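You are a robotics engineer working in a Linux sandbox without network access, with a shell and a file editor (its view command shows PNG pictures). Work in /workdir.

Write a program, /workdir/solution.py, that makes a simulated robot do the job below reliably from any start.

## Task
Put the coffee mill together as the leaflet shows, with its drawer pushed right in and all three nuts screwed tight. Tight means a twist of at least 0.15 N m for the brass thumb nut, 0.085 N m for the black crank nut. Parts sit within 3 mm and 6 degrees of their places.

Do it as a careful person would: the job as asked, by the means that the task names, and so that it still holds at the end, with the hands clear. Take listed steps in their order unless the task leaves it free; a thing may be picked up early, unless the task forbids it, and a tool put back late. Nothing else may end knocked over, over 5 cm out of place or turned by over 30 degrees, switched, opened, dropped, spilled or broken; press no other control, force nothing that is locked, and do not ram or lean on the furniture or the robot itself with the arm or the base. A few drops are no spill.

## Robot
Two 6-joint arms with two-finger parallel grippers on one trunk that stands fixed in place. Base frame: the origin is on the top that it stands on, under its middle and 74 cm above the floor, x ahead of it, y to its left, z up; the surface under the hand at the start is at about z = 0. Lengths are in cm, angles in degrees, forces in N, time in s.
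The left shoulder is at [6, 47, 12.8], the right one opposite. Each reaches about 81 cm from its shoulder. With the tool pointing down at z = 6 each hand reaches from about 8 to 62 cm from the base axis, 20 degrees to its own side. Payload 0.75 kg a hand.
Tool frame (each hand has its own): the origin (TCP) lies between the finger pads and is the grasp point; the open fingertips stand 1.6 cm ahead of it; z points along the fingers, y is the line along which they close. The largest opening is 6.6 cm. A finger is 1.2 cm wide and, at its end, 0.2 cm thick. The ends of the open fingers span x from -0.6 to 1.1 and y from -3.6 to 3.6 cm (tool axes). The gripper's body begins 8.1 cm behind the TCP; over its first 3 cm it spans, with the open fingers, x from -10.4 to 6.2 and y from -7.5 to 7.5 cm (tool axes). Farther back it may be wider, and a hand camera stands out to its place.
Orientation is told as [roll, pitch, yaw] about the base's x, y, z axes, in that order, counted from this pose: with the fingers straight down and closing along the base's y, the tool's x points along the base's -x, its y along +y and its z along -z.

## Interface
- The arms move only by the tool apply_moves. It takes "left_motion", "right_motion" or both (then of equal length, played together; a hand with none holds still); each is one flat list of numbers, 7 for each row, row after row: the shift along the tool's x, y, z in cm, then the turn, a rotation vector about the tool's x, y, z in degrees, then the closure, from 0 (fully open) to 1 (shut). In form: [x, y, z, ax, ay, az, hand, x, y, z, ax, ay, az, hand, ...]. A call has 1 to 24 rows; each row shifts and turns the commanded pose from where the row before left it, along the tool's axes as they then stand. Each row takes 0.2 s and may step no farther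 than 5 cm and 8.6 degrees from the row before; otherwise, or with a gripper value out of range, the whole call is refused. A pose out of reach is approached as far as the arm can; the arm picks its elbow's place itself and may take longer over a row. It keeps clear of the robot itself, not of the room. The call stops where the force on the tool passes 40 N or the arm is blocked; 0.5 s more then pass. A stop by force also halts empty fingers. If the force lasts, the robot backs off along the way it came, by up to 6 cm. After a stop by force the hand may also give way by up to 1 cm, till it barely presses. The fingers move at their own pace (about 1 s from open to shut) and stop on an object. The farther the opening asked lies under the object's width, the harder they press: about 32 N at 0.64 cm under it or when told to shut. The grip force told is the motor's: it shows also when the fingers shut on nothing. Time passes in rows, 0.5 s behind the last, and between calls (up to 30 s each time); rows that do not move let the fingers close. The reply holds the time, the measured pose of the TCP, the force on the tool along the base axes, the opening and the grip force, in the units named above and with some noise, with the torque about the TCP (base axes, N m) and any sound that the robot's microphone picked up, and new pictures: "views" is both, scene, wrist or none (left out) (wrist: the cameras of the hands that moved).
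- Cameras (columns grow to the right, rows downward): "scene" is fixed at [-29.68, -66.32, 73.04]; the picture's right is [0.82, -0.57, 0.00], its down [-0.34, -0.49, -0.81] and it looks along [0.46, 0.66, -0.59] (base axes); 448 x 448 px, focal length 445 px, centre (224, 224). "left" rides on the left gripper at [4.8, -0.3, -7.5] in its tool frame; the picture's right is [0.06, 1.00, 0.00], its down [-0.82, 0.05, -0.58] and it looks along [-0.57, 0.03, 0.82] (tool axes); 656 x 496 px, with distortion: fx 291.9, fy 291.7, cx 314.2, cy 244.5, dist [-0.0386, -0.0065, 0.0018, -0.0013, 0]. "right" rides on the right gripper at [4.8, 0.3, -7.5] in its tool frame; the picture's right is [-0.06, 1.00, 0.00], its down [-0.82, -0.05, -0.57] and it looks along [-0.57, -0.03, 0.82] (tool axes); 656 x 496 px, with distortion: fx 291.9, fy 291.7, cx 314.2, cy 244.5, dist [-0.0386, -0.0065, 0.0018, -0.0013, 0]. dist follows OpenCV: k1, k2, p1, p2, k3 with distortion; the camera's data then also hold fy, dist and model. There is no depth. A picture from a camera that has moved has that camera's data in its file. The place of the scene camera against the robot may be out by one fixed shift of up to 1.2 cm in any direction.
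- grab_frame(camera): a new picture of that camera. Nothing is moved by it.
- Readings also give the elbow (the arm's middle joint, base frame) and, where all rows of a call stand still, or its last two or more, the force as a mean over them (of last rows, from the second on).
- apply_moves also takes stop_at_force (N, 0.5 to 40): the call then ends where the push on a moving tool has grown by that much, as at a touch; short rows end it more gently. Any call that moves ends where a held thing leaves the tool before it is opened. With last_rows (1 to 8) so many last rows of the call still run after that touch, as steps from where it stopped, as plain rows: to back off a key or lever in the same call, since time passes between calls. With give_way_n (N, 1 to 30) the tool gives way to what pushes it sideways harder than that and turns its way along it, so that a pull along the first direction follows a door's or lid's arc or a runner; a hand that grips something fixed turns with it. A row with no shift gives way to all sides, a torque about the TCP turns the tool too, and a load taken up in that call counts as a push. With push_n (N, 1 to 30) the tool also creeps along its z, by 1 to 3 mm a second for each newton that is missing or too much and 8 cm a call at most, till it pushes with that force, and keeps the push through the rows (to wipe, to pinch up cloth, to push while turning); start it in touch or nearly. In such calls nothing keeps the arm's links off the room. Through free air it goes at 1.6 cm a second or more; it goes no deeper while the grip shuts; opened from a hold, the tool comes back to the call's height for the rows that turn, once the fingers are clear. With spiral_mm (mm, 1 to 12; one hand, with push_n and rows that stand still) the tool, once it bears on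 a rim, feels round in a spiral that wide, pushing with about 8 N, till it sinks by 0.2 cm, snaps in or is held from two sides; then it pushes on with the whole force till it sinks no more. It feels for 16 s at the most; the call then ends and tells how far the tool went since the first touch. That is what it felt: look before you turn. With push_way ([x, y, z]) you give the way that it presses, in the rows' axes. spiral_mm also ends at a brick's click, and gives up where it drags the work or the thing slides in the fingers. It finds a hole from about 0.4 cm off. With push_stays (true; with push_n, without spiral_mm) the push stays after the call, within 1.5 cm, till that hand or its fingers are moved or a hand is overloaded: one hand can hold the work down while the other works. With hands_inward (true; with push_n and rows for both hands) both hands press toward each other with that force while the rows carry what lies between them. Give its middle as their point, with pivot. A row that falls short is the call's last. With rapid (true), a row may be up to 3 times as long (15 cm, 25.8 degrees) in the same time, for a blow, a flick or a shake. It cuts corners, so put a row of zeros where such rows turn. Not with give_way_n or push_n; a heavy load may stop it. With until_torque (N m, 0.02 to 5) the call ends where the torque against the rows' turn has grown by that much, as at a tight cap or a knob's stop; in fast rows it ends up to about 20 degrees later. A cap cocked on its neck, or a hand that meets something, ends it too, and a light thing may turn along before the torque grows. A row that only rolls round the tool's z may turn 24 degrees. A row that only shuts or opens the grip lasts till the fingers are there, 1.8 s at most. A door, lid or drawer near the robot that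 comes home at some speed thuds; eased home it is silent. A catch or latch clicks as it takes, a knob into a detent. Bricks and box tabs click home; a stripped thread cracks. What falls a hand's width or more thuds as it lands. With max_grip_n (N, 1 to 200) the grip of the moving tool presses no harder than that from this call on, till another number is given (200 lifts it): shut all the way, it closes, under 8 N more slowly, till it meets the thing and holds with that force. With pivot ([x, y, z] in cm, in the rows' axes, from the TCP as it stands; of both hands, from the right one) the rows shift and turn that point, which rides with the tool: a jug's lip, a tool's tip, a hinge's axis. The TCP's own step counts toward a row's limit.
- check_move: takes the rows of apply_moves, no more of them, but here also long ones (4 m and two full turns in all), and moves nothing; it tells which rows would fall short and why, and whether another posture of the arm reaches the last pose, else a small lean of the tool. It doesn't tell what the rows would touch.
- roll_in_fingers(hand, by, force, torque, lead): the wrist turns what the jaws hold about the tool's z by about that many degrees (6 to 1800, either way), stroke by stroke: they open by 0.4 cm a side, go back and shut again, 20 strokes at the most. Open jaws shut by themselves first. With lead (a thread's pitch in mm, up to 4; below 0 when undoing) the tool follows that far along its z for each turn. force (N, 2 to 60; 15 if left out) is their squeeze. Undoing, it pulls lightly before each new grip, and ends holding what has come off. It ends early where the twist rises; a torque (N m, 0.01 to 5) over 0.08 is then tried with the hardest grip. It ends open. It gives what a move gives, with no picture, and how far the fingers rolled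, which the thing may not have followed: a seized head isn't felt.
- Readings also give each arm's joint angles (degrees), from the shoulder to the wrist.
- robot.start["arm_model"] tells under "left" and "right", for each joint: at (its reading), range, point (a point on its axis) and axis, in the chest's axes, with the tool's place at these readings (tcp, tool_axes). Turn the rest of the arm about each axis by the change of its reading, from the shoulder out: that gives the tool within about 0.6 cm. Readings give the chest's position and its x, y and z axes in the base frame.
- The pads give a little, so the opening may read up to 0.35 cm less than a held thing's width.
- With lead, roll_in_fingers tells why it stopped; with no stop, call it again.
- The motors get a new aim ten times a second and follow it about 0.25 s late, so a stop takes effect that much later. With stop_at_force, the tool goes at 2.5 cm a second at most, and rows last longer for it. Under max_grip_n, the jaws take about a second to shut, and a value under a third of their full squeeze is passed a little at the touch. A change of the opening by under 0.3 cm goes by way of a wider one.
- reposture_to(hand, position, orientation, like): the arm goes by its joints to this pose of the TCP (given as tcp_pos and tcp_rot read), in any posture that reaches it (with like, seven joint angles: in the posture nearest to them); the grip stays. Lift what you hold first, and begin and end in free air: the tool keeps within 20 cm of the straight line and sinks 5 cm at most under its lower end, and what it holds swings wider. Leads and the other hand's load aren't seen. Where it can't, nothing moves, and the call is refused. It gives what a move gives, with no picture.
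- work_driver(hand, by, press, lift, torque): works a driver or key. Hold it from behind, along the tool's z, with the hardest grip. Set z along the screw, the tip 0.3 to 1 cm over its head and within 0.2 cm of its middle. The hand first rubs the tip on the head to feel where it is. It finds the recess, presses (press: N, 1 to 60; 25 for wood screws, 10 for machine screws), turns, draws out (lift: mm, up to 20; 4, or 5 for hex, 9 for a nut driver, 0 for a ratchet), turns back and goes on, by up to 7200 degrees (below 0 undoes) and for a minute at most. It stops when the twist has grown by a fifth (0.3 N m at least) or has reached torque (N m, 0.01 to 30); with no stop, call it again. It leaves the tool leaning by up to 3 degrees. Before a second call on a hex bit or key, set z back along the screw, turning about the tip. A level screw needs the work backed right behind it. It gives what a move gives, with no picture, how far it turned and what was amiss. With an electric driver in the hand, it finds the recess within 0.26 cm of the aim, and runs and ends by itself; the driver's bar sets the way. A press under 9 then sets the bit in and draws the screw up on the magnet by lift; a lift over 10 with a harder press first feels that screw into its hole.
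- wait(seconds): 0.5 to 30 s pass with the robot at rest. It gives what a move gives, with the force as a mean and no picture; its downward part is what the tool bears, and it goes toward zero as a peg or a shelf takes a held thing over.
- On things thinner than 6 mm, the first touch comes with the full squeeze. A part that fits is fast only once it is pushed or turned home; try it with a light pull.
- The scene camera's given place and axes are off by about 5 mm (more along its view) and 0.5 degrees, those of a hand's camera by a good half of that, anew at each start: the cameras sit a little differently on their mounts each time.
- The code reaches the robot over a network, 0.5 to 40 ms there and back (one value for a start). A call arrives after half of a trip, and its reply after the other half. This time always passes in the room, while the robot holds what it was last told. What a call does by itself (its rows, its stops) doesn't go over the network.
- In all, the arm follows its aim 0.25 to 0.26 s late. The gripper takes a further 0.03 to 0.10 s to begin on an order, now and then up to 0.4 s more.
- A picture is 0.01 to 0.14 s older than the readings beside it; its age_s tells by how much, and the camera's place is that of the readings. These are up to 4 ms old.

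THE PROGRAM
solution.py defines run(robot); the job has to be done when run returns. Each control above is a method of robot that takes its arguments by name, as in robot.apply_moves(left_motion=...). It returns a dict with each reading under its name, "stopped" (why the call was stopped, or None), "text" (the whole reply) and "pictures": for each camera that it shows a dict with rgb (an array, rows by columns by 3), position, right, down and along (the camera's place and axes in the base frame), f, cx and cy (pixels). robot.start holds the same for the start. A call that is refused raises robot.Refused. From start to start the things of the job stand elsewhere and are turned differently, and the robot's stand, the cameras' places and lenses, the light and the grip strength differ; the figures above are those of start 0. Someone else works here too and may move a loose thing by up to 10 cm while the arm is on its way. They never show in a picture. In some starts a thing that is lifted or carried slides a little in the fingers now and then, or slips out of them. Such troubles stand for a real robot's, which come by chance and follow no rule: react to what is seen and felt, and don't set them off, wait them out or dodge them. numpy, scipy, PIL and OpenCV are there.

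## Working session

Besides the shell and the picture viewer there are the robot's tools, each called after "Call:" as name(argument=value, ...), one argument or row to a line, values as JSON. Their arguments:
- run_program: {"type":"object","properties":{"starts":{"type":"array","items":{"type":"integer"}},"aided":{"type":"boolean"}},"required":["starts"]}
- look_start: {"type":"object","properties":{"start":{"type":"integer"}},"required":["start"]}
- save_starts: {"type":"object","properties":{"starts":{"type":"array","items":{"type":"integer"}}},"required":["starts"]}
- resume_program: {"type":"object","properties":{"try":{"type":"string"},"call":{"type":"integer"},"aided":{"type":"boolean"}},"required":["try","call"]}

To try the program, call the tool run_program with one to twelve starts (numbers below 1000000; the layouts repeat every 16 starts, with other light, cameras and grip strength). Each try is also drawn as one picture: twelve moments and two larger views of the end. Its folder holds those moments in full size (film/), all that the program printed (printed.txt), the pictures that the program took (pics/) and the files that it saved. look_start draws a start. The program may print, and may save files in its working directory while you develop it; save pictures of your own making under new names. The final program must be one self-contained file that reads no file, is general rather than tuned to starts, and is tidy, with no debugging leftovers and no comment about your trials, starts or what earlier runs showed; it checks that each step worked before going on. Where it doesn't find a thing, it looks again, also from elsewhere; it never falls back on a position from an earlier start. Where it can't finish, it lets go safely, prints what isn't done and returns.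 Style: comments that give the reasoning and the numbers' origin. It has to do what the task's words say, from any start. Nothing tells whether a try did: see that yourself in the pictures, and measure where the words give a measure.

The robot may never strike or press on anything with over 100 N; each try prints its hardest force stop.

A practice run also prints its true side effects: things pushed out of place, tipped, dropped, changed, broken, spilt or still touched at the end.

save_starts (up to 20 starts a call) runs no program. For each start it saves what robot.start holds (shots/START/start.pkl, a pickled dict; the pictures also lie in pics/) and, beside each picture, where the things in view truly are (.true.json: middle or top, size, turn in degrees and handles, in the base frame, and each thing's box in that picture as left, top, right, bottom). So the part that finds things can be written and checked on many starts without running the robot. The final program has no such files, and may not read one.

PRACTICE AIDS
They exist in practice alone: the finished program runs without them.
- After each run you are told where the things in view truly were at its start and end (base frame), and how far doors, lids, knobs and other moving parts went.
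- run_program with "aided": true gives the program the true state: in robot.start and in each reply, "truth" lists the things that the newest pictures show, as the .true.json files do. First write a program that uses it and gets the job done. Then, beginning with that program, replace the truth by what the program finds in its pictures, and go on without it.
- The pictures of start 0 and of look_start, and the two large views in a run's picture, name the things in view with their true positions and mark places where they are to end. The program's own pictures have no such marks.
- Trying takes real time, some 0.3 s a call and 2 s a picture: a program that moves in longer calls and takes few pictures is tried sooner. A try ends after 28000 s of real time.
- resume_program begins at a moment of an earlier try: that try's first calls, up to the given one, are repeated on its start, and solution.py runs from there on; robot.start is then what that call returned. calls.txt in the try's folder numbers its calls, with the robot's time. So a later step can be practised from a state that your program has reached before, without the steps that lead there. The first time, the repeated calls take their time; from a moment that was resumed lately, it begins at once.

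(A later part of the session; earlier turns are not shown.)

```bash
cd /workdir; cp solution.py tmp/final_v1.py; sed -n 480,960p solution.py
```

```text
    # Kinematics

    def chain(self, joints):
        """The tool's pose as it would be read at these joint angles, its Jacobian, and the joints' places."""
        angles = np.radians(joints - self.zero)[:, None, None]
        turns = np.eye(4) + np.sin(angles) * self.spins + (1 - np.cos(angles)) * self.spins @ self.spins
        links = np.array(list(itertools.accumulate(turns, np.matmul)))
        places = (links[:, :3, :3] @ self.hinges[..., None])[..., 0] + links[:, :3, 3]
        axes = (links[:, :3, :3] @ self.axes[..., None])[..., 0]
        pose = links[-1] @ self.zero_tool
        return pose, np.vstack([np.radians(np.cross(axes, pose[:3, 3] - places)).T, axes.T]), places

    def unchain(self, pose, joints):
        """Joint angles for a pose as it would be read, by Newton's method; None if it is out of reach."""
        joints = np.array(joints, float)
        for _ in range(14):
            here, slopes, _ = self.chain(joints)
            left = gap(pose, here)
            if np.abs(left).max() < 2e-3:
                return joints
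            step = np.linalg.solve(slopes.T @ slopes + 1e-6 * np.eye(6), slopes.T @ left)
            joints += step * min(1, 45 / np.abs(step).max())
        return None

    def refined(self, pose, joints):
        """Joint angles from the reading of the tool's pose, which is finer than their own."""
        finer = self.unchain(pose, joints)
        return joints if finer is None else finer

    def tool_at(self, joints, errors=None):
        errors = self.errors if errors is None else errors
        return frame(errors[6:]) @ self.chain(joints + errors[:6])[0]

    def joints_for(self, pose, near=None):
        """Joint readings for a true pose; None where the arm can't or shouldn't go.

        A new plan (near: None) leaves 3 degrees more to spare, for the corrections that will follow.
        """
        spare = 3 if near is None else 0
        if near is None:  # elbow up, facing the pose, and rolled about right
            near = np.array([bearing(self.hinges[0], pose[:2, 3]) * self.axes[0, 2], 10, 80, 0, 90, 0])
            here, slopes, _ = self.chain(near)
            near[5] = np.clip(gap(pose, here)[3:] @ slopes[3:, 5], -145, 145)
        joints = self.unchain(frame(-self.errors[6:]) @ pose, near + self.errors[:6])
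        if joints is None:
            return None
        joints -= self.errors[:6]
        joints[5] = near[5] + wrap(joints[5] - near[5]) if abs(near[5]) < 150 else wrap(joints[5])
        # Furniture stands close by: leaning back, the right arm meets it at 25 degrees, the left at 32.
        # An elbow (straight at 11 degrees) or a wrist within 10 degrees of straight is near a singularity.
        low = np.maximum(self.limits[:, 0] + 2, [-180, -27 - 3 * self.side, 21, -100, 10 if near[4] > 0 else -180, -180])
        high = np.minimum(self.limits[:, 1] - 2, [180, 180, 180, 100, 180 if near[4] > 0 else -10, 180])
        fits = (joints > np.minimum(low + spare, near - 0.3)) & (joints < np.maximum(high - spare, near + 0.3))
        return joints if fits.all() else None

    @property
    def tool(self):
        return self.tool_at(self.joints)

    @property
    def wound(self):
        """The last joint's angle, counted about the tool's z: the way that tightens a nut."""
        return self.joints[5] * np.sign(self.axes[5] @ self.zero_tool[:3, 2])

    def read(self, reply):
        roll, pitch, yaw = map(rot, np.diag(reply[self.name + "_tcp_rot"]))
        self.reading = frame(reply[self.name + "_tcp_pos"], yaw @ pitch @ roll @ FINGERS_DOWN)
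        self.joints = self.refined(self.reading, np.array(reply[self.name + "_joint angles"])[self.JOINTS])
        self.width, self.squeeze = reply[self.name + "_width"], reply[self.name + "_finger_force"]
        self.force = np.array(reply[self.name + "_wrist_force"])
        self.torque = np.array(reply[self.name + "_ft_torque"])

    def look(self):
        view = View(self.robot.grab_frame(camera=self.name)["pictures"][self.name])
        view.arm, view.joints = self, self.refined(view.told @ inv(self.told_mount), self.joints)
        view.pose = self.tool_at(view.joints) @ self.mount
        view.fingers = [(finger_solids(self.width), inv(self.mount))]
        return view

    def load_in_view(self):
        """The (shape, pose) of what the hand holds, if anything, in its camera's axes."""
        return [(self.held.shape, inv(self.mount) @ self.grasp)] if self.held else []

    # Motion

    def slack(self):
        """How far a joint's aim must lead before friction lets it move; the shoulder's grows with reach."""
        reach = norm(self.reading[:2, 3] - self.hinges[0, :2])
        return np.array([0.12, 0.2 + 0.012 * reach, 0.45, 0.12, 0.27, 0.13])

    def rows(self, path):
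        """The steps (shift and turn) from each of a list of joint angles to the next."""
        poses = [self.chain(joints)[0] for joints in path]
        return [gap(inv(a) @ b, np.eye(4)) for a, b in zip(poses, poses[1:])]

    def motion(self, rows):
        return {self.name + "_motion": [float(value) for row in rows for value in (*row, self.closure)]}

    def allows(self, path):
        """Asks the robot whether it would follow a path; near its own body it would swerve."""
        path = np.array([self.joints, *path])
        along = np.r_[0, np.cumsum(np.abs(np.diff(path, axis=0)).max(1) + 1e-6)]
        even = np.column_stack([np.interp(np.linspace(0, along[-1], 25), along, joint) for joint in path.T])
        return "short" not in self.robot.check_move(**self.motion(self.rows(even)))["text"]

    def play(self, rows, **options):
        """Plays rows with the present closure.  Returns why they stopped, or None."""
        for first in range(0, len(rows), 24):
            self.reply = self.robot.apply_moves(**self.motion(rows[first:first + 24]), **options)
            self.read(self.reply)
            if self.reply["stopped"] or "out of reach" in self.reply["text"]:
                self.lead = np.zeros(6)  # a stop sets the aim to where the arm is
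                if "robot's body" in self.reply["text"]:
                    self.back_off()
                return self.reply["stopped"] or f"the {self.name} arm falls short of its way"
        return None

    def outward(self, place):
        """The level direction away from the mast or the arm's foot, whichever is nearer to a place."""
        return unit(min(place * [1, 1, 0], (place - self.hinges[0]) * [1, 1, 0], key=norm))

    def back_off(self):
        """Right at its own body, the robot takes no way but straight out."""
        row = np.r_[self.reading[:3, :3].T @ (1.2 * self.outward(self.reading[:3, 3]) + 0.4 * UP), 0, 0, 0]
        self.read(self.robot.apply_moves(**self.motion([row, np.zeros(6)])))

    def follow(self, path, pace=1.0, wiggle=0.0):
        """Goes through a list of joint angles, with each joint's aim leading by what friction takes.

        The last joint may wiggle to and fro meanwhile, by so many degrees, once in eight rows.
        """
        before, slack = self.joints, self.slack()
        aims, last = [before + self.lead], before
        for joints in path:
            # Rows of 3 cm and 7 degrees at a pace of 1.  Joints that are there already get no lead.
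            sizes = np.abs(self.rows(np.linspace(last, joints, 5))).reshape(4, 2, 3)
            count = int(np.ceil(4 * (norm(sizes, axis=2) / [3, 7]).max() / pace))
            way = np.clip((joints - last) / 0.06, -1, 1)
            aims += list(np.linspace(last, joints, max(count, 1) + 1)[1:] + slack * way)
            last = joints
        aims = np.array(aims)
        aims[:, 5] += wiggle * np.sin(np.linspace(0, 2 * np.pi * (len(aims) // 8), len(aims)))
        stopped = self.play(self.rows([*aims, aims[-1]]))  # the last row lets the arm come to rest
        if not stopped:
            # A joint that has moved trails by just the slack, one that hasn't by no more than that.
            # Each call's aim scatters by some 0.1 degrees, so a short move is not believed in full.
            self.lead, moved = aims[-1] - self.joints, self.joints - before
            slack, sure = self.slack(), np.clip(np.abs(moved) / 0.1 - 0.5, 0, 1)
            trail = sure * slack * np.where(way == 0, np.sign(moved), np.sign(way))
            trail += (1 - sure) * np.clip(self.lead, -slack, slack)
            self.lead += (trail - self.lead) * min(1, 0.6 + np.abs(moved).max() / 10)
        return stopped

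    def line(self, start, end, joints):
        """Joint angles along a straight line, from joints (at start) on; None if it leaves the reach."""
        size, path = gap(end, start), [joints]
        for share in np.linspace(0, 1, 2 + int(max(norm(size[:3]) / 2.9, norm(size[3:]) / 6.9)))[1:]:
            path.append(self.joints_for(between(start, end, share), path[-1]))
            if path[-1] is None:
                return None
        return path[1:]

    def slide(self, goal, **options):
        """Goes straight to a pose.  Returns why it stopped, or None."""
        path = self.line(self.tool, goal, self.joints)
        if path is None:
            raise Trouble(f"the {self.name} arm can't go straight to {goal[:3, 3].round(1)}")
        return self.follow(path, **options)

    def glide(self, goal, until, step=0.3, back=UP):
        """Nears goal along a line, till a distance is left, in steps that each correct the last.

        Joints that keep moving one way trail steadily, so this ends within about 0.5 mm of the line;
        correcting on the spot makes them reverse, and is out by up to 3 mm.  False if it is held up.
        """
        missed, left = [], (self.tool - goal)[:3, 3] @ back
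        while left > until + 0.1:
            before, stride = left, (left - until) / np.ceil((left - until) / step)
            if self.slide(frame(back * (left - stride)) @ goal, pace=0.5):
                return False
            left = (self.tool - goal)[:3, 3] @ back
            missed = missed + [stride - before + left] if before - left < 0.4 * stride else []
            if len(missed) > 1 and left < until + 0.25:  # as good as there, and perhaps in touch
                break
            if len(missed) > 1 and sum(missed) > 0.55:  # friction alone can swallow up to 0.5 cm
                return False
        return True

    def press(self, force, distance=0.0, turn=0.0, **options):
        """Creeps down, for about a distance at most, till it pushes with a force; it may turn its load meanwhile."""
        tool, joints = self.tool, self.joints
        down = inv(self.reading)[:3, :3] @ -UP
        rows = [np.zeros(6)] * int(np.clip(4 + distance / 0.2, 4, 24))  # it creeps about 0.2 cm in a row
        if turn:
            axis, path = frame((tool @ self.grasp)[:3, 3]), [joints]
            for angle in np.linspace(0, turn, 23)[1:]:
                step = self.joints_for(axis @ flat(0, 0, angle) @ inv(axis) @ tool, path[-1])
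                path.append(path[-1] if step is None else step)
            rows = self.rows(path) + rows[:2]
        self.play(rows, push_n=force, push_way=down.tolist(), **options)
        self.lead = np.zeros(6) if self.reply["stopped"] else self.slack() * np.clip((self.joints - joints) / 0.3, -1, 1)

    def roll(self, angle, advance=0.0, **options):
        """Turns the last joint alone, after a small advance along the fingers.  Returns why it stopped, or None."""
        count = max(1, int(np.ceil(abs(angle) / 22)))
        rows = [np.array([0, 0, advance, 0, 0, 0])] * bool(advance) + [np.array([0, 0, 0, 0, 0, angle / count])] * count
        return self.play(rows + [np.zeros(6)], **options)

    def grip(self, width, force=200):
        """Opens or shuts the fingers toward a width.  A force of 200 sets no limit."""
        self.closure = float(np.clip(1 - width / OPEN, 0, 1))
        return self.play([np.zeros(6)], max_grip_n=force)

    # Keeping clear

    def clearance(self, pose, cloud, width=None, enough=3.0):
        """The hand's least distance to a cloud and, but for the fingertips, to the table."""
        boxes = hand_boxes(self.width if width is None else width)
        return distance_to(cloud, boxes, pose, min(enough, lowest(boxes[boxes[:, 0, 2] < 0], pose)))

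    def room(self, path, cloud):
        """The least distance that hand, load and forearm keep along a path, up to 2 cm."""
        least = 2.0
        for start, end in zip(path, path[1:]):
            for joints in np.linspace(start, end, 1 + int(np.ceil(np.abs(end - start).max() / 3))):
                pose, _, places = self.chain(joints + self.errors[:6])
                pose = frame(self.errors[6:]) @ pose
                forearm = cloud.query(np.linspace(places[2], places[4], 6), distance_upper_bound=6)[0].min()
                least = self.clearance(pose, cloud, enough=min(least, pose[2, 3] - 1.6, forearm - 4))  # 8 cm wide
                if self.held:
                    load, where = self.held.shape.bounds[None], pose @ self.grasp
                    least = distance_to(cloud, load, where, min(least, lowest(load, where)))
                if least < 0.4:
                    return least
        return least

    def rest_pose(self):
        """Well to the arm's own side, clear of the other arm's work."""
        return hand_pose((31.5, 41 * self.side, 21), -14 * self.side)

    def rise(self, pose, joints):
        """Joint angles straight above a pose, every 3 cm, as far as the arm reaches."""
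        steps = [joints]
        while len(steps) < 8 and steps[-1] is not None:
            steps.append(self.joints_for(raised(pose, 3 * len(steps)), steps[-1]))
        return [step for step in steps if step is not None]

    def route(self, goal, cloud, near=None):
        """A clear path to goal: straight up, across in the joints' own arcs, straight down; or None."""
        joints = self.joints_for(goal, near)
        if joints is None:
            return None
        ups, downs = self.rise(self.tool, self.joints), self.rise(goal, joints)
        rooms = [[self.room([step, step], cloud) for step in steps] for steps in (ups, downs)]
        vias = [[]] + [[self.joints_for(hand_pose((23, 27 * self.side, z), -50 * self.side))] for z in (18, 27)]
        # Low ways are short and gentle on what may fall: each 3 cm of height must gain 0.5 cm of room.
        choices = itertools.product(range(len(ups)), range(len(downs)), range(3))
        best, merit, refusals = None, -np.inf, 0
        for cost, up, down, via in sorted((max(up, down) / 4 + (up + down) / 8 + via, up, down, via)
                                          for up, down, via in choices):
            needed = max(0.4, merit + cost)
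            if min(rooms[0][up], rooms[1][down]) > needed and refusals < 4:
                room = self.room([ups[up], *vias[via], downs[down]], cloud)
                path = ups[1:up + 1] + vias[via] + downs[down::-1]
                if room > needed and self.allows(path):
                    best, merit = path, room - cost
                elif room > needed:
                    refusals += 1
        return best

    def travel(self, goal, cloud, path=None, near=None):
        path = path or self.route(goal, cloud, near)
        if path is None:
            raise Trouble(f"the {self.name} arm has no clear way to {goal[:3, 3].round(1)}")
        stopped = self.follow(path)
        if stopped:
            raise Trouble(stopped)

    def viewpoint(self, target, distance, yaw, lean=0.0, above=22):
        """The tool pose that shows a target at a distance, so many degrees above the picture's middle."""
        pose = hand_pose((0, 0, 0), yaw, lean)
        spot = distance * np.array([0, -np.sin(np.radians(above)), np.cos(np.radians(above))])
        return frame(np.asarray(target) - apply(pose @ self.mount, spot)) @ pose


# ----------------------------------------------------------------------------------------- the parts
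# Sizes were measured in close pictures.  Each part's origin is the middle of its underside.

TOP = 10.0  # the case's top face; its front faces its own -x
STUDS = ((-5.6, 5.6), (5.6, -5.6))
FRONT, FLOOR = -6.42, 1.0  # the case's front face and the floor of the drawer's opening

CASE = Shape(
    capped(square(7.5, 0.4, 0), square(7.5, 0.4, 0.93), square(-FRONT, 0, FLOOR),
           square(-FRONT, 0, 8.7), square(7.1, 0.4, 8.7), square(7.1, 0.4, TOP),
           *turned([(2.5, TOP), (2.5, 8.6), (1.7, 8.6), (1.7, 7.4), (0.45, 7.4), (0.45, 6.4)])),
    box(FRONT - 0.002, -6, -2.9, 2.9, FLOOR, 5.5),  # only the rim of the opening
    box(FRONT - 0.03, -6, -3.12, 3.12, 6.65, 8),  # the name plate
    *(capped(*turned([(0.24, TOP), (0.24, 11.7)], stud, 12)) for stud in STUDS), pitch=0.2)

DRAWER = Shape(  # origin: behind the front plate
    capped(rect(0, 10.5, -2.8, 2.8, 0), rect(0, 10.5, -2.8, 2.8, 4.25),
           rect(0.4, 10.1, -2.4, 2.4, 4.25), rect(0.4, 10.1, -2.4, 2.4, 0.4)),
    box(-0.5, 0, -3.3, 3.3, 0, 4.7),
    along_x(capped(*turned([(0.45, 0.5), (0.45, 1.3), (0.9, 1.55), (0.9, 2.35), (0.75, 2.5)], (2.35, 0), 24))), pitch=0.15)

SPINDLE = Shape(
    capped(*turned([(0.4, 0), (0.4, 1.1), (1.54, 1.1), (1.33, 2.3), (0.83, 3.7), (0.52, 3.7), (0.52, 8.9)]),
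           hexagon(0.91, 8.9), hexagon(0.91, 10.7), *turned([(0.3, 10.9), (0.3, 11.75), (0.2, 11.85)])))
BLOCK = Shape(capped(square(3.2, 0.5, 0), square(3.2, 0.5, 1.8)), pitch=0.15)

BURR = Shape(ring(*turned([(1.88, 0), (2.27, 0), (2.4, 0.13), (2.4, 2.05), (2.25, 2.2), (1.88, 2.2)])))

EAR_RIM = np.where((loop(1, 0, n=24)[:, :1] < -0.01) & [True, False, False], 3, loop(1.09, 0, (7.92, 0), 24))
EAR = [ring(loop(0.38, 0, (7.92, 0), 24), EAR_RIM, EAR_RIM + [0, 0, 0.42], loop(0.38, 0.42, (7.92, 0), 24)),
       box(-0.58, 0.58, 1.05, 3.9, 3.5, 3.998)]
HOPPER = Shape(  # the ears lie along x, the bridge along y
    ring(*turned([(2.48, 0), (3.35, 0), (3.35, 0.48), (2.88, 0.48), (3.2, 1.3), (3.7, 2.2), (4.02, 3.1), (4.2, 4),
                  (3.89, 4), (3.4, 2.2), (2.48, 0.4)])),
    ring(*turned([(0.86, 2.8), (1.3, 2.8), (1.3, 4), (0.86, 4)])),
    *EAR, *(loft * [-1, -1, 1] for loft in EAR), pitch=0.12)

THUMB_NUT = Shape(capped(*turned([(0.8, 0), (0.8, 1.3), (1.03, 1.5), (1.03, 2.4), (0.89, 2.65)])))
BUSH = Shape(ring(*turned([(0.56, 0), (0.75, 0), (0.75, 0.8), (1.1, 0.8), (1.1, 1.89), (0.99, 2), (0.56, 2)])))
COVER = Shape(ring(*turned([(1.14, 0), (4.3, 0), (4.3, 0.23), (1.7, 0.32), (1.7, 1.11), (1.61, 1.2), (1.14, 1.2)], n=48)))
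COLLAR = Shape(ring(hexagon(0.98, 0), notched(1.94, 0.24, 0), notched(1.94, 0.24, 0.9), hexagon(0.98, 0.9)))
CRANK = Shape(  # the knob lies toward +x
    ring(hexagon(0.98, 0), loop(1.1, 0), loop(1.1, 0.93), hexagon(0.98, 0.93)),
    box(0.9, 6.8, -0.43, 0.43, 0, 0.45), box(-3.7, -0.9, -0.43, 0.43, 0, 0.45),
    capped(*turned([(1.27, 0), (1.27, 1.1), (1.05, 1.3)], (-3.8, 0))),
    capped(*turned([(0.52, 0.45), (0.6, 1), (0.94, 1.9), (0.96, 2.4), (0.65, 3.08)], (6.24, 0), 24)))
CRANK_NUT = Shape(capped(*turned([(1.06, 0), (1.09, 1.27), (0.91, 1.65), (0.6, 1.9), (0.1, 2)])))

# The leaflet stands on an easel, facing its own -x; the robot's mast stands at the base's origin.
LEAFLET = Shape(capped(rect(0, 19.3, -21, 21, 0), rect(13, 14, -21, 21, 26.5)), pitch=0.5)
ROUND_LEAFLET = Shape(capped(rect(-0.8, 20, -21.8, 21.8, 0), rect(12.5, 14.5, -21.8, 21.8, 27)), pitch=9)  # with a margin
MAST = Shape(capped(*(loop(1, z) * [deep, wide, 1] + [x, 0, 0] for z, deep, wide, x in (  # as check_move shows it
    (0, 4.8, 5.2, 0), (4.35, 4.8, 5.2, 0), (4.65, 3, 3.2, 0), (10.5, 3, 3.4, -0.95), (14, 2.1, 2.1, -1.9),
    (50, 1.8, 1.8, -13)))), pitch=9)
ARM_FOOT = Shape(capped(*turned([(10.6, 0), (10.6, 1.2), (6, 1.2), (6, 8), (5, 8), (5, 16)], n=18)), pitch=9)
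KEEP_OUT = Shape(capped(*turned([(9.6, 0), (9.6, 15)])), pitch=9)  # what the robot keeps clear round each foot
MAST_CLOUD = cKDTree(MAST.cloud)
WALL = Shape(box(51.5, 51.6, -25, 55, 0, 45), pitch=9)  # the table, 60 cm deep, stands against it


# How a part is held: its width there, the place of the fingertips in the part's axes, the hand's yaws
# against it, how far toward the camera the part lies on the pads (0.35: their middle; 0: the roll axis),
# and the shifts of that place along the part's x that will do for merely setting it aside.
Grip = namedtuple("Grip", "width point yaws ahead shifts", defaults=(range(-180, 180, 15), 0.35, (0,)))


class Thing:
    """Something on the table.  It is sought by its colour, in a map of the table at the height `level`.

    period is the least turn after which it looks the same; 0 for round things.
    """

    def __init__(self, name, shape, colour=None, level=0.0, period=0, grip=None):
        self.name, self.shape, self.colour, self.level, self.period = name, shape, colour, level, period
        self.grip = grip
        self.pose = None  # on the table; None while unknown, held or mounted
        self.last_seen = np.array([15.0, 0.0])

    def forget(self):
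        self.last_seen, self.pose = self.pose[:2, 3], None

    def hold(self, yaw, lean=0):
        """The tool's pose in the part's axes.

        The hand leans about the middle of the pads' contact, 0.5 cm behind the fingertips: at a pad's
        edge a round part squirts out.  Leaning dips a corner of the tips, which must clear the table.
        """
        x, y, z = self.grip.point
        z = max(z, min(z, 0.5) + 0.45 * abs(np.sin(np.radians(lean))))
        return hand_pose((x, y, z + 0.5), yaw, lean) @ frame((-0.35 if lean else -self.grip.ahead, 0, 0.5 - FINGERTIP))

    def aim(self, hold, tool):
        """The tool's pose for a hold, as near to its present heading as the thing's pattern allows."""
        step = {0: 1, 60: 30}.get(self.period, self.period)
        return self.pose @ flat(0, 0, step * np.round(yaw_of(inv(self.pose) @ tool @ inv(hold)) / step)) @ hold

    def alike(self, pose):
        """The poses in which it looks the same as in this one."""
        return [pose @ flat(0, 0, yaw) for yaw in range(0, 360, self.period or 15)]


# ------------------------------------------------------------------------------------ finding things

CELL = 0.25  # the maps of the table have this grid
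MAP_X, MAP_Y = np.float32(np.meshgrid(np.arange(-10, 52, CELL), np.arange(-58, 52, CELL)))
# Where a part can lie: between the table's edge, whose corners are cut, and the wall, and off the arms' feet.
FREE = ((MAP_X > np.maximum(-6, np.minimum(0.75 * np.abs(MAP_Y) - 31, 6))) & (MAP_X < 50) & (np.abs(MAP_Y) < 48)
        & (np.hypot(MAP_X - 6, np.abs(MAP_Y) - 47) > 11.3))


def seen_on_map(view, images, level, hidden):
    """A picture's layers, laid on the map at a height; NaN where it does not show the place."""
    back = inv(view.pose).astype(np.float32)
    x, y, z = (MAP_X * row[0] + MAP_Y * row[1] + (level * row[2] + row[3]) for row in back[:3])
    ahead = x * x + y * y < 1.8 * z * np.abs(z)
    maps = np.full((len(images), *MAP_X.shape), np.nan, np.float32)
    if ahead.any():
        pixels = view.pixels(np.stack([x, y, z], -1))
        shown = ahead & view.within(pixels) & (view.sample(pixels, hidden.astype(np.float32)) < 0.01)
        maps[:, shown] = [view.sample(pixels, image.astype(np.float32))[shown] for image in images]
    return maps


def footprint(shape, yaw):
    """The shape from above as a filter for maps: it weighs its own area against a rim of 0.75 cm."""
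    corners = apply(flat(0, 0, yaw), shape.corners)[:, :2] / CELL
    half = int(np.abs(corners).max()) + 5
    area = np.zeros((2 * half + 1,) * 2, np.uint8)
    for triangle in np.round((corners + half)[shape.triangles] * 8).astype(np.int32):
        cv2.fillConvexPoly(area, triangle, 1, shift=3)
    rim = cv2.dilate(area, cv2.getStructuringElement(cv2.MORPH_ELLIPSE, (7, 7))) - area
    return (area / area.sum() - rim / rim.sum()).astype(np.float32)


def likely_places(evidence, shape, yaws, count):
    """The best (score, pose) matches of a shape's footprint with a map of values from 0 to 1."""
    evidence = np.nan_to_num(evidence, nan=0.35).astype(np.float32)
    scores = np.array([cv2.filter2D(evidence, -1, footprint(shape, yaw)) for yaw in yaws])
    best, places = scores.max(0), []
    for _ in range(count):
        at = np.unravel_index(best.argmax(), best.shape)
        places.append((best[at], flat(MAP_X[at], MAP_Y[at], yaws[scores[:, at[0], at[1]].argmax()])))
        best[np.hypot(MAP_X - MAP_X[at], MAP_Y - MAP_Y[at]) < max(1.8, 0.25 * np.ptp(shape.bounds[:, 0]))] = -1
    return places


def ramp(value, low, high):
    return np.clip((value - low) / (high - low), 0, 1)


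def finger_mask(view):
    return cv2.dilate(view.cover(*view.fingers[0]), np.ones((5, 5), np.uint8))


def about_top(x):
    """A small move of the case, about the middle of its top."""
    return frame((0, 0, TOP)) @ twist(x) @ frame((0, 0, -TOP))


def sight_case(view, guess, sigma, blurs, others=(), starts=(np.zeros(6),)):
    """Fits the case in all six freedoms.  The fit's pose is where this picture's camera has it."""
    base = inv(view.pose) @ guess
    fit = best_fit(lambda: [Outline(view, CASE, lambda x: base @ about_top(x), others, wood_inside)],
                   starts, sigma, blurs, enough=0.85)
    fit.view, fit.seen, fit.pose = view, base @ about_top(fit.x), guess @ about_top(fit.x)
    return fit


def discover_case(view):
    """Finds the case, but for quarter turns, in a picture from above, by its red wood; None if it isn't there."""
    redness = ramp(np.log((view.smooth[..., 0] + 8) / (view.smooth[..., 1] + 8)), 0.1, 0.3)
    top = Shape(box(-7.1, 7.1, -7.1, 7.1, 0, 1), pitch=9)
    places = likely_places(seen_on_map(view, [redness], TOP, finger_mask(view))[0], top, range(-45, 45, 5), 2)
    fit = max((sight_case(view, place, [1, 1, 1, 4, 4, 4], (10, 6, 4, 2, 1, 0.8)) for _, place in places),
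              key=lambda fit: fit.score)
    return fit if fit.score > 0.6 and fit.count > 120 else None


def face_case(sightings):
    """Turns the sightings so that the studs stand where they show, with the front toward the robot."""
    def quarters(fit):
        first = 90 * np.round((yaw_of(sightings[0].pose) - yaw_of(fit.pose)) / 90)
        return [flat(0, 0, first + extra) for extra in (0, -90 * np.sign(yaw_of(sightings[0].pose)))]

    def stud_hits(fit, quarter):
        studs = Outline(fit.view, CASE, lambda x: fit.seen @ quarter, keep=lambda points: points[:, 2] > TOP + 0.1)
        studs.search(None, 3)
        return (studs.strengths * (np.abs(studs.offsets) < 1.2)).max(1).sum()

    choice = np.argmax(np.sum([[stud_hits(fit, quarter) for quarter in quarters(fit)] for fit in sightings], axis=0))
    return [sight_case(fit.view, fit.pose @ quarters(fit)[choice], [1, 1, 1, 4, 4, 4], (2, 1, 0.8)) for fit in sightings]


def calibrate(sightings):
    """Sets the arms' errors so that all sightings agree on one case standing on the table; returns that.
```

Call:
run_program(
  starts=[96,97,98,99,100,101,102,103,104,105],
)

```text
start 96: the program ran to its end; ended at 1014 s after 832 calls; force stops 0; side effects: none; picture: runs/034_start96/film.png
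truly, at the start (base frame, cm): small grounds drawer middle [9.1, 15.6, 2.4], turned -88.0 degrees; steel burr spindle middle [1.5, 29.5, 6.6], turned -79.0 degrees; grey ring burr middle [12.3, 27.6, 1.1], turned -86.0 degrees; green iron hopper middle [27.8, 21.8, 2.0], turned -92.0 degrees; white bearing bush middle [14.3, -25.2, 1.0], turned -126.0 degrees; brass hopper cover middle [23.4, -15.8, 0.6], turned -102.0 degrees; black notched collar middle [18.8, -30.9, 0.5], turned -74.0 degrees; balanced steel crank middle [13.9, -15.5, 1.6], turned -98.0 degrees; brass thumb nut middle [8.4, -8.2, 1.3], turned -90.0 degrees; brass thumb nut middle [-2.2, -17.1, 1.3], turned -64.0 degrees; black crank nut middle [2.6, -12.1, 1.0], turned -107.0 degrees; leaflet middle [41.2, -26.6, 13.3], turned -93.0 degrees; cherry mill case middle [18.5, 2.0, 5.9], turned -90.0 degrees
truly, at the end (base frame, cm): small grounds drawer middle [16.1, 0.1, 3.6], turned -91.0 degrees; green iron hopper middle [18.6, -0.1, 12.0], turned 134.0 degrees; brass hopper cover middle [18.6, -0.1, 14.6], turned -86.0 degrees; black notched collar middle [18.6, 0.0, 15.7], turned -32.0 degrees; balanced steel crank middle [18.6, -1.0, 17.7], turned -92.0 degrees; brass thumb nut middle [13.1, 5.8, 11.8], turned -10.0 degrees; brass thumb nut middle [24.1, -5.7, 11.8], turned -68.0 degrees; black crank nut middle [18.6, 0.0, 18.2], turned -80.0 degrees; leaflet middle [41.2, -26.6, 13.3], turned -93.0 degrees; beech spindle block middle [1.4, 29.6, 0.9], turned -79.0 degrees
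stopped in row 8 (left hand): the held thing left the tool; the commanded pose is now the measured one
the ring burr has left the fingers
The mill is put together.

start 97: the program ran to its end; ended at 1021 s after 839 calls; force stops 0; side effects: none; picture: runs/034_start97/film.png
truly, at the start (base frame, cm): small grounds drawer middle [10.5, 16.7, 2.4], turned -90.0 degrees; steel burr spindle middle [1.1, 28.6, 6.6], turned -66.0 degrees; grey ring burr middle [11.0, 34.2, 1.1], turned -94.0 degrees; green iron hopper middle [23.8, 22.7, 2.0], turned -95.0 degrees; white bearing bush middle [20.2, -20.6, 1.0], turned -92.0 degrees; brass hopper cover middle [23.8, -13.1, 0.6], turned -86.0 degrees; black notched collar middle [20.5, -26.7, 0.5], turned -92.0 degrees; balanced steel crank middle [15.8, -16.8, 1.6], turned -87.0 degrees; brass thumb nut middle [9.2, -11.1, 1.3], turned -103.0 degrees; brass thumb nut middle [6.2, -18.8, 1.3], turned -110.0 degrees; black crank nut middle [2.5, -28.1, 1.0], turned -71.0 degrees; leaflet middle [41.1, -31.1, 13.3], turned -88.0 degrees; cherry mill case middle [18.5, 2.0, 5.9], turned -90.0 degrees; beech spindle block middle [1.1, 28.6, 0.9], turned -66.0 degrees
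truly, at the end (base frame, cm): small grounds drawer middle [15.8, -0.1, 3.6], turned -92.0 degrees; green iron hopper middle [18.3, -0.2, 12.0], turned 133.0 degrees; brass hopper cover middle [18.4, -0.2, 14.6], turned -58.0 degrees; black notched collar middle [18.4, -0.3, 15.7], turned -97.0 degrees; balanced steel crank middle [18.3, -1.3, 17.6], turned -97.0 degrees; brass thumb nut middle [23.7, -6.0, 11.8], turned -89.0 degrees; brass thumb nut middle [12.8, 5.5, 11.8], turned -103.0 degrees; black crank nut middle [18.4, -0.3, 18.2], turned -102.0 degrees; leaflet middle [41.1, -31.1, 13.3], turned -88.0 degrees; beech spindle block middle [1.2, 28.8, 0.9], turned -66.0 degrees
The mill is put together.

start 98: the program ran to its end; ended at 1111 s after 898 calls; force stops 0; side effects: none; picture: runs/034_start98/film.png
truly, at the start (base frame, cm): small grounds drawer middle [12.5, 11.9, 2.4], turned -85.0 degrees; steel burr spindle middle [4.1, 23.8, 6.6], turned -113.0 degrees; grey ring burr middle [25.4, 14.4, 1.1], turned -57.0 degrees; green iron hopper middle [38.1, 8.9, 2.0], turned -70.0 degrees; white bearing bush middle [2.5, -23.0, 1.0], turned -126.0 degrees; brass hopper cover middle [23.8, -19.0, 0.6], turned -105.0 degrees; black notched collar middle [23.4, -31.6, 0.5], turned -65.0 degrees; balanced steel crank middle [9.7, -19.9, 1.6], turned -76.0 degrees; brass thumb nut middle [6.6, -5.8, 1.3], turned -68.0 degrees; brass thumb nut middle [-2.9, -23.2, 1.3], turned -85.0 degrees; black crank nut middle [4.9, -29.9, 1.0], turned -62.0 degrees; leaflet middle [41.1, -27.5, 13.3], turned -91.0 degrees
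truly, at the end (base frame, cm): small grounds drawer middle [15.2, -1.2, 3.6], turned -92.0 degrees; green iron hopper middle [17.8, -1.4, 12.0], turned 133.0 degrees; brass hopper cover middle [17.8, -1.3, 14.6], turned -92.0 degrees; black notched collar middle [17.8, -1.3, 15.7], turned -40.0 degrees; balanced steel crank middle [17.7, -2.3, 17.6], turned -97.0 degrees; brass thumb nut middle [12.3, 4.5, 11.8], turned -88.0 degrees; brass thumb nut middle [23.1, -7.1, 11.8], turned -130.0 degrees; black crank nut middle [17.8, -1.3, 18.2], turned 159.0 degrees; leaflet middle [41.1, -27.5, 13.3], turned -91.0 degrees; beech spindle block middle [4.2, 23.9, 0.9], turned -113.0 degrees; cherry mill case middle [17.7, -1.3, 5.9], turned -92.0 degrees
The mill is put together.

start 99: the program ran to its end; ended at 1002 s after 830 calls; force stops 0; side effects: none; picture: runs/034_start99/film.png
truly, at the start (base frame, cm): small grounds drawer middle [2.5, 19.9, 2.4], turned -91.0 degrees; steel burr spindle middle [3.5, 32.4, 6.6], turned -118.0 degrees; grey ring burr middle [13.7, 27.5, 1.1], turned -81.0 degrees; green iron hopper middle [27.1, 21.5, 2.0], turned -69.0 degrees; white bearing bush middle [14.3, -26.9, 1.0], turned -66.0 degrees; brass hopper cover middle [20.3, -15.2, 0.6], turned -97.0 degrees; black notched collar middle [20.4, -27.1, 0.5], turned -70.0 degrees; balanced steel crank middle [8.2, -14.9, 1.6], turned -86.0 degrees; brass thumb nut middle [2.6, -8.8, 1.3], turned -94.0 degrees; brass thumb nut middle [0.3, -16.4, 1.3], turned -70.0 degrees; black crank nut middle [14.5, -31.7, 1.0], turned -100.0 degrees; leaflet middle [40.4, -25.0, 13.3], turned -87.0 degrees; beech spindle block middle [3.5, 32.4, 0.9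], turned -118.0 degrees
truly, at the end (base frame, cm): small grounds drawer middle [15.4, 0.5, 3.6], turned -91.0 degrees; green iron hopper middle [17.9, 0.4, 12.0], turned 134.0 degrees; brass hopper cover middle [17.9, 0.5, 14.6], turned -70.0 degrees; black notched collar middle [17.8, 0.5, 15.7], turned -87.0 degrees; balanced steel crank middle [17.9, -0.6, 17.7], turned -87.0 degrees; brass thumb nut middle [12.4, 6.2, 11.8], turned -81.0 degrees; brass thumb nut middle [23.4, -5.3, 11.8], turned -57.0 degrees; black crank nut middle [17.9, 0.5, 18.2], turned 157.0 degrees; leaflet middle [40.4, -25.0, 13.3], turned -87.0 degrees; beech spindle block middle [3.5, 32.5, 0.9], turned -118.0 degrees
The mill is put together.

start 100: the program ran to its end; ended at 1011 s after 850 calls; force stops 0; side effects: none; picture: runs/034_start100/film.png
truly, at the start (base frame, cm): small grounds drawer middle [6.3, 16.7, 2.4], turned -83.0 degrees; steel burr spindle middle [4.7, 27.3, 6.6], turned -115.0 degrees; grey ring burr middle [14.2, 27.4, 1.1], turned -72.0 degrees; green iron hopper middle [32.3, 24.0, 2.0], turned -91.0 degrees; white bearing bush middle [11.7, -28.3, 1.0], turned -101.0 degrees; brass hopper cover middle [23.2, -17.0, 0.6], turned -92.0 degrees; black notched collar middle [20.3, -29.6, 0.5], turned -109.0 degrees; balanced steel crank middle [12.1, -15.1, 1.6], turned -123.0 degrees; brass thumb nut middle [7.3, -5.5, 1.3], turned -63.0 degrees; brass thumb nut middle [-1.1, -18.9, 1.3], turned -72.0 degrees; black crank nut middle [1.1, -25.0, 1.0], turned -54.0 degrees; leaflet middle [41.3, -30.7, 13.3], turned -91.0 degrees
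truly, at the end (base frame, cm): small grounds drawer middle [15.7, 0.1, 3.6], turned -91.0 degrees; green iron hopper middle [18.2, 0.0, 12.0], turned 134.0 degrees; brass hopper cover middle [18.1, 0.0, 14.6], turned -80.0 degrees; black notched collar middle [18.2, 0.1, 15.7], turned -96.0 degrees; balanced steel crank middle [18.1, -0.9, 17.7], turned -96.0 degrees; brass thumb nut middle [12.7, 5.7, 11.8], turned -89.0 degrees; brass thumb nut middle [23.7, -5.7, 11.8], turned -75.0 degrees; black crank nut middle [18.2, 0.1, 18.2], turned -84.0 degrees; leaflet middle [41.3, -30.7, 13.3], turned -91.0 degrees; beech spindle block middle [4.7, 27.3, 0.9], turned -115.0 degrees
The mill is put together.

start 101: the program ran to its end; ended at 1060 s after 835 calls; force stops 0; side effects: none; picture: runs/034_start101/film.png
truly, at the start (base frame, cm): small grounds drawer middle [13.4, 17.6, 2.4], turned -92.0 degrees; steel burr spindle middle [6.0, 34.6, 6.6], turned -58.0 degrees; grey ring burr middle [20.0, 29.2, 1.1], turned -60.0 degrees; green iron hopper middle [37.1, 13.5, 2.0], turned -57.0 degrees; white bearing bush middle [5.2, -25.1, 1.0], turned -109.0 degrees; brass hopper cover middle [19.8, -15.0, 0.6], turned -101.0 degrees; black notched collar middle [21.4, -30.6, 0.5], turned -115.0 degrees; balanced steel crank middle [9.2, -15.8, 1.6], turned -111.0 degrees; brass thumb nut middle [1.1, -8.9, 1.3], turned -82.0 degrees; brass thumb nut middle [-3.6, -15.8, 1.3], turned -87.0 degrees; leaflet middle [41.3, -21.9, 13.3], turned -87.0 degrees; beech spindle block middle [6.0, 34.6, 0.9], turned -58.0 degrees
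truly, at the end (base frame, cm): small grounds drawer middle [15.3, -0.2, 3.6], turned -90.0 degrees; green iron hopper middle [17.8, -0.2, 12.0], turned -45.0 degrees; brass hopper cover middle [17.8, -0.1, 14.6], turned 50.0 degrees; black notched collar middle [17.9, -0.1, 15.7], turned -156.0 degrees; balanced steel crank middle [17.8, -1.1, 17.7], turned -95.0 degrees; brass thumb nut middle [12.1, 5.4, 11.8], turned 124.0 degrees; brass thumb nut middle [23.4, -5.7, 11.8], turned -85.0 degrees; black crank nut middle [17.9, -0.1, 18.2], turned -12.0 degrees; leaflet middle [41.3, -21.9, 13.3], turned -87.0 degrees; beech spindle block middle [6.0, 34.7, 0.9], turned -58.0 degrees
the right arm falls short of its way
The mill is put together.

start 102: the program ran to its end; ended at 980 s after 799 calls; force stops 0; side effects: none; picture: runs/034_start102/film.png
truly, at the start (base frame, cm): small grounds drawer middle [9.3, 17.4, 2.4], turned -118.0 degrees; steel burr spindle middle [-1.0, 29.6, 6.6], turned -105.0 degrees; grey ring burr middle [14.5, 28.9, 1.1], turned -112.0 degrees; green iron hopper middle [37.7, 9.8, 2.0], turned -101.0 degrees; white bearing bush middle [7.1, -23.3, 1.0], turned -108.0 degrees; brass hopper cover middle [24.0, -16.7, 0.6], turned -96.0 degrees; black notched collar middle [23.8, -29.6, 0.5], turned -99.0 degrees; balanced steel crank middle [15.7, -17.8, 1.6], turned -93.0 degrees; brass thumb nut middle [9.0, -14.0, 1.3], turned -74.0 degrees; brass thumb nut middle [1.5, -20.2, 1.3], turned -117.0 degrees; black crank nut middle [0.1, -26.7, 1.0], turned -56.0 degrees; leaflet middle [40.7, -31.7, 13.3], turned -92.0 degrees
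truly, at the end (base frame, cm): small grounds drawer middle [16.2, 0.2, 3.6], turned -91.0 degrees; green iron hopper middle [18.8, 0.1, 12.0], turned 134.0 degrees; brass hopper cover middle [18.8, 0.1, 14.6], turned -83.0 degrees; black notched collar middle [18.9, 0.1, 15.7], turned -100.0 degrees; balanced steel crank middle [18.7, -0.9, 17.7], turned -100.0 degrees; brass thumb nut middle [13.2, 5.8, 11.8], turned -80.0 degrees; brass thumb nut middle [24.2, -5.6, 11.8], turned -118.0 degrees; black crank nut middle [18.9, 0.1, 18.2], turned -134.0 degrees; leaflet middle [40.7, -31.7, 13.3], turned -92.0 degrees; beech spindle block middle [-0.9, 29.7, 0.9], turned -105.0 degrees
The mill is put together.

start 103: the program ran to its end; ended at 1014 s after 824 calls; force stops 0; side effects: none; picture: runs/034_start103/film.png
truly, at the start (base frame, cm): small grounds drawer middle [8.5, 13.4, 2.4], turned -105.0 degrees; steel burr spindle middle [-1.2, 24.5, 6.6], turned -82.0 degrees; grey ring burr middle [23.1, 17.6, 1.1], turned -91.0 degrees; green iron hopper middle [34.9, 6.2, 2.0], turned -84.0 degrees; white bearing bush middle [-0.2, -26.0, 1.0], turned -73.0 degrees; brass hopper cover middle [23.6, -18.7, 0.6], turned -89.0 degrees; black notched collar middle [19.5, -30.8, 0.5], turned -76.0 degrees; balanced steel crank middle [15.1, -20.3, 1.6], turned -100.0 degrees; brass thumb nut middle [7.1, -27.2, 1.3], turned -122.0 degrees; black crank nut middle [4.6, -19.3, 1.0], turned -69.0 degrees; leaflet middle [42.1, -33.1, 13.3], turned -88.0 degrees
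truly, at the end (base frame, cm): small grounds drawer middle [15.8, -1.0, 3.6], turned -91.0 degrees; green iron hopper middle [18.3, -1.1, 12.0], turned 134.0 degrees; brass hopper cover middle [18.3, -1.0, 14.6], turned -75.0 degrees; black notched collar middle [18.3, -1.0, 15.7], turned -40.0 degrees; balanced steel crank middle [18.1, -2.0, 17.7], turned -101.0 degrees; brass thumb nut middle [12.8, 4.6, 11.8], turned 7.0 degrees; brass thumb nut middle [23.7, -6.8, 11.8], turned -104.0 degrees; black crank nut middle [18.3, -0.9, 18.2], turned -88.0 degrees; leaflet middle [42.1, -33.1, 13.3], turned -88.0 degrees; beech spindle block middle [-1.2, 24.6, 0.9], turned -82.0 degrees; cherry mill case middle [18.2, -1.1, 5.9], turned -91.0 degrees
The mill is put together.

start 104: the program ran to its end; ended at 996 s after 830 calls; force stops 0; side effects: none; picture: runs/034_start104/film.png
truly, at the start (base frame, cm): small grounds drawer middle [16.1, 16.0, 2.4], turned -90.0 degrees; steel burr spindle middle [0.8, 21.7, 6.6], turned -63.0 degrees; grey ring burr middle [17.8, 24.5, 1.1], turned -104.0 degrees; green iron hopper middle [37.3, 10.6, 2.0], turned -91.0 degrees; white bearing bush middle [17.7, -37.2, 1.0], turned -106.0 degrees; brass hopper cover middle [24.6, -18.0, 0.6], turned -98.0 degrees; black notched collar middle [23.7, -33.0, 0.5], turned -58.0 degrees; balanced steel crank middle [13.2, -23.8, 1.6], turned -117.0 degrees; brass thumb nut middle [12.2, -13.4, 1.3], turned -71.0 degrees; brass thumb nut middle [3.1, -10.9, 1.3], turned -117.0 degrees; black crank nut middle [1.3, -31.0, 1.0], turned -59.0 degrees; leaflet middle [41.9, -26.6, 13.3], turned -90.0 degrees
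truly, at the end (base frame, cm): small grounds drawer middle [15.3, -1.0, 3.6], turned -92.0 degrees; green iron hopper middle [17.8, -1.1, 12.0], turned 134.0 degrees; brass hopper cover middle [17.8, -1.0, 14.6], turned -90.0 degrees; black notched collar middle [17.8, -1.0, 15.7], turned 27.0 degrees; balanced steel crank middle [17.7, -2.0, 17.7], turned -94.0 degrees; brass thumb nut middle [23.2, -6.9, 11.8], turned -70.0 degrees; brass thumb nut middle [12.4, 4.6, 11.8], turned 58.0 degrees; black crank nut middle [17.8, -1.0, 18.2], turned 43.0 degrees; leaflet middle [41.9, -26.6, 13.3], turned -90.0 degrees; beech spindle block middle [1.0, 21.9, 0.9], turned -63.0 degrees; cherry mill case middle [17.8, -1.1, 5.9], turned -92.0 degrees
The mill is put together.

start 105: the program ran to its end; ended at 1037 s after 820 calls; force stops 0; side effects: none; picture: runs/034_start105/film.png
truly, at the start (base frame, cm): small grounds drawer middle [3.2, 12.2, 2.4], turned -89.0 degrees; steel burr spindle middle [-0.6, 25.0, 6.6], turned -63.0 degrees; grey ring burr middle [9.8, 27.9, 1.1], turned -119.0 degrees; green iron hopper middle [28.3, 20.6, 2.0], turned -99.0 degrees; white bearing bush middle [13.4, -33.0, 1.0], turned -90.0 degrees; brass hopper cover middle [22.5, -22.4, 0.6], turned -104.0 degrees; black notched collar middle [20.8, -33.6, 0.5], turned -72.0 degrees; balanced steel crank middle [10.4, -23.1, 1.6], turned -115.0 degrees; brass thumb nut middle [0.7, -21.2, 1.3], turned -123.0 degrees; black crank nut middle [3.3, -33.7, 1.0], turned -98.0 degrees; leaflet middle [41.3, -34.8, 13.3], turned -93.0 degrees; cherry mill case middle [18.5, -3.0, 5.9], turned -90.0 degrees
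truly, at the end (base frame, cm): small grounds drawer middle [15.7, -1.1, 3.6], turned -92.0 degrees; green iron hopper middle [18.2, -1.3, 12.0], turned 133.0 degrees; brass hopper cover middle [18.2, -1.3, 14.6], turned -90.0 degrees; black notched collar middle [18.2, -1.2, 15.7], turned -35.0 degrees; balanced steel crank middle [18.1, -2.2, 17.6], turned -96.0 degrees; brass thumb nut middle [12.8, 4.6, 11.8], turned -103.0 degrees; brass thumb nut middle [23.6, -7.0, 11.8], turned -125.0 degrees; black crank nut middle [18.2, -1.2, 18.2], turned -153.0 degrees; leaflet middle [41.3, -34.8, 13.3], turned -93.0 degrees; beech spindle block middle [-0.5, 25.0, 0.9], turned -63.0 degrees; cherry mill case middle [18.2, -1.2, 5.9], turned -92.0 degrees
The mill is put together.
```

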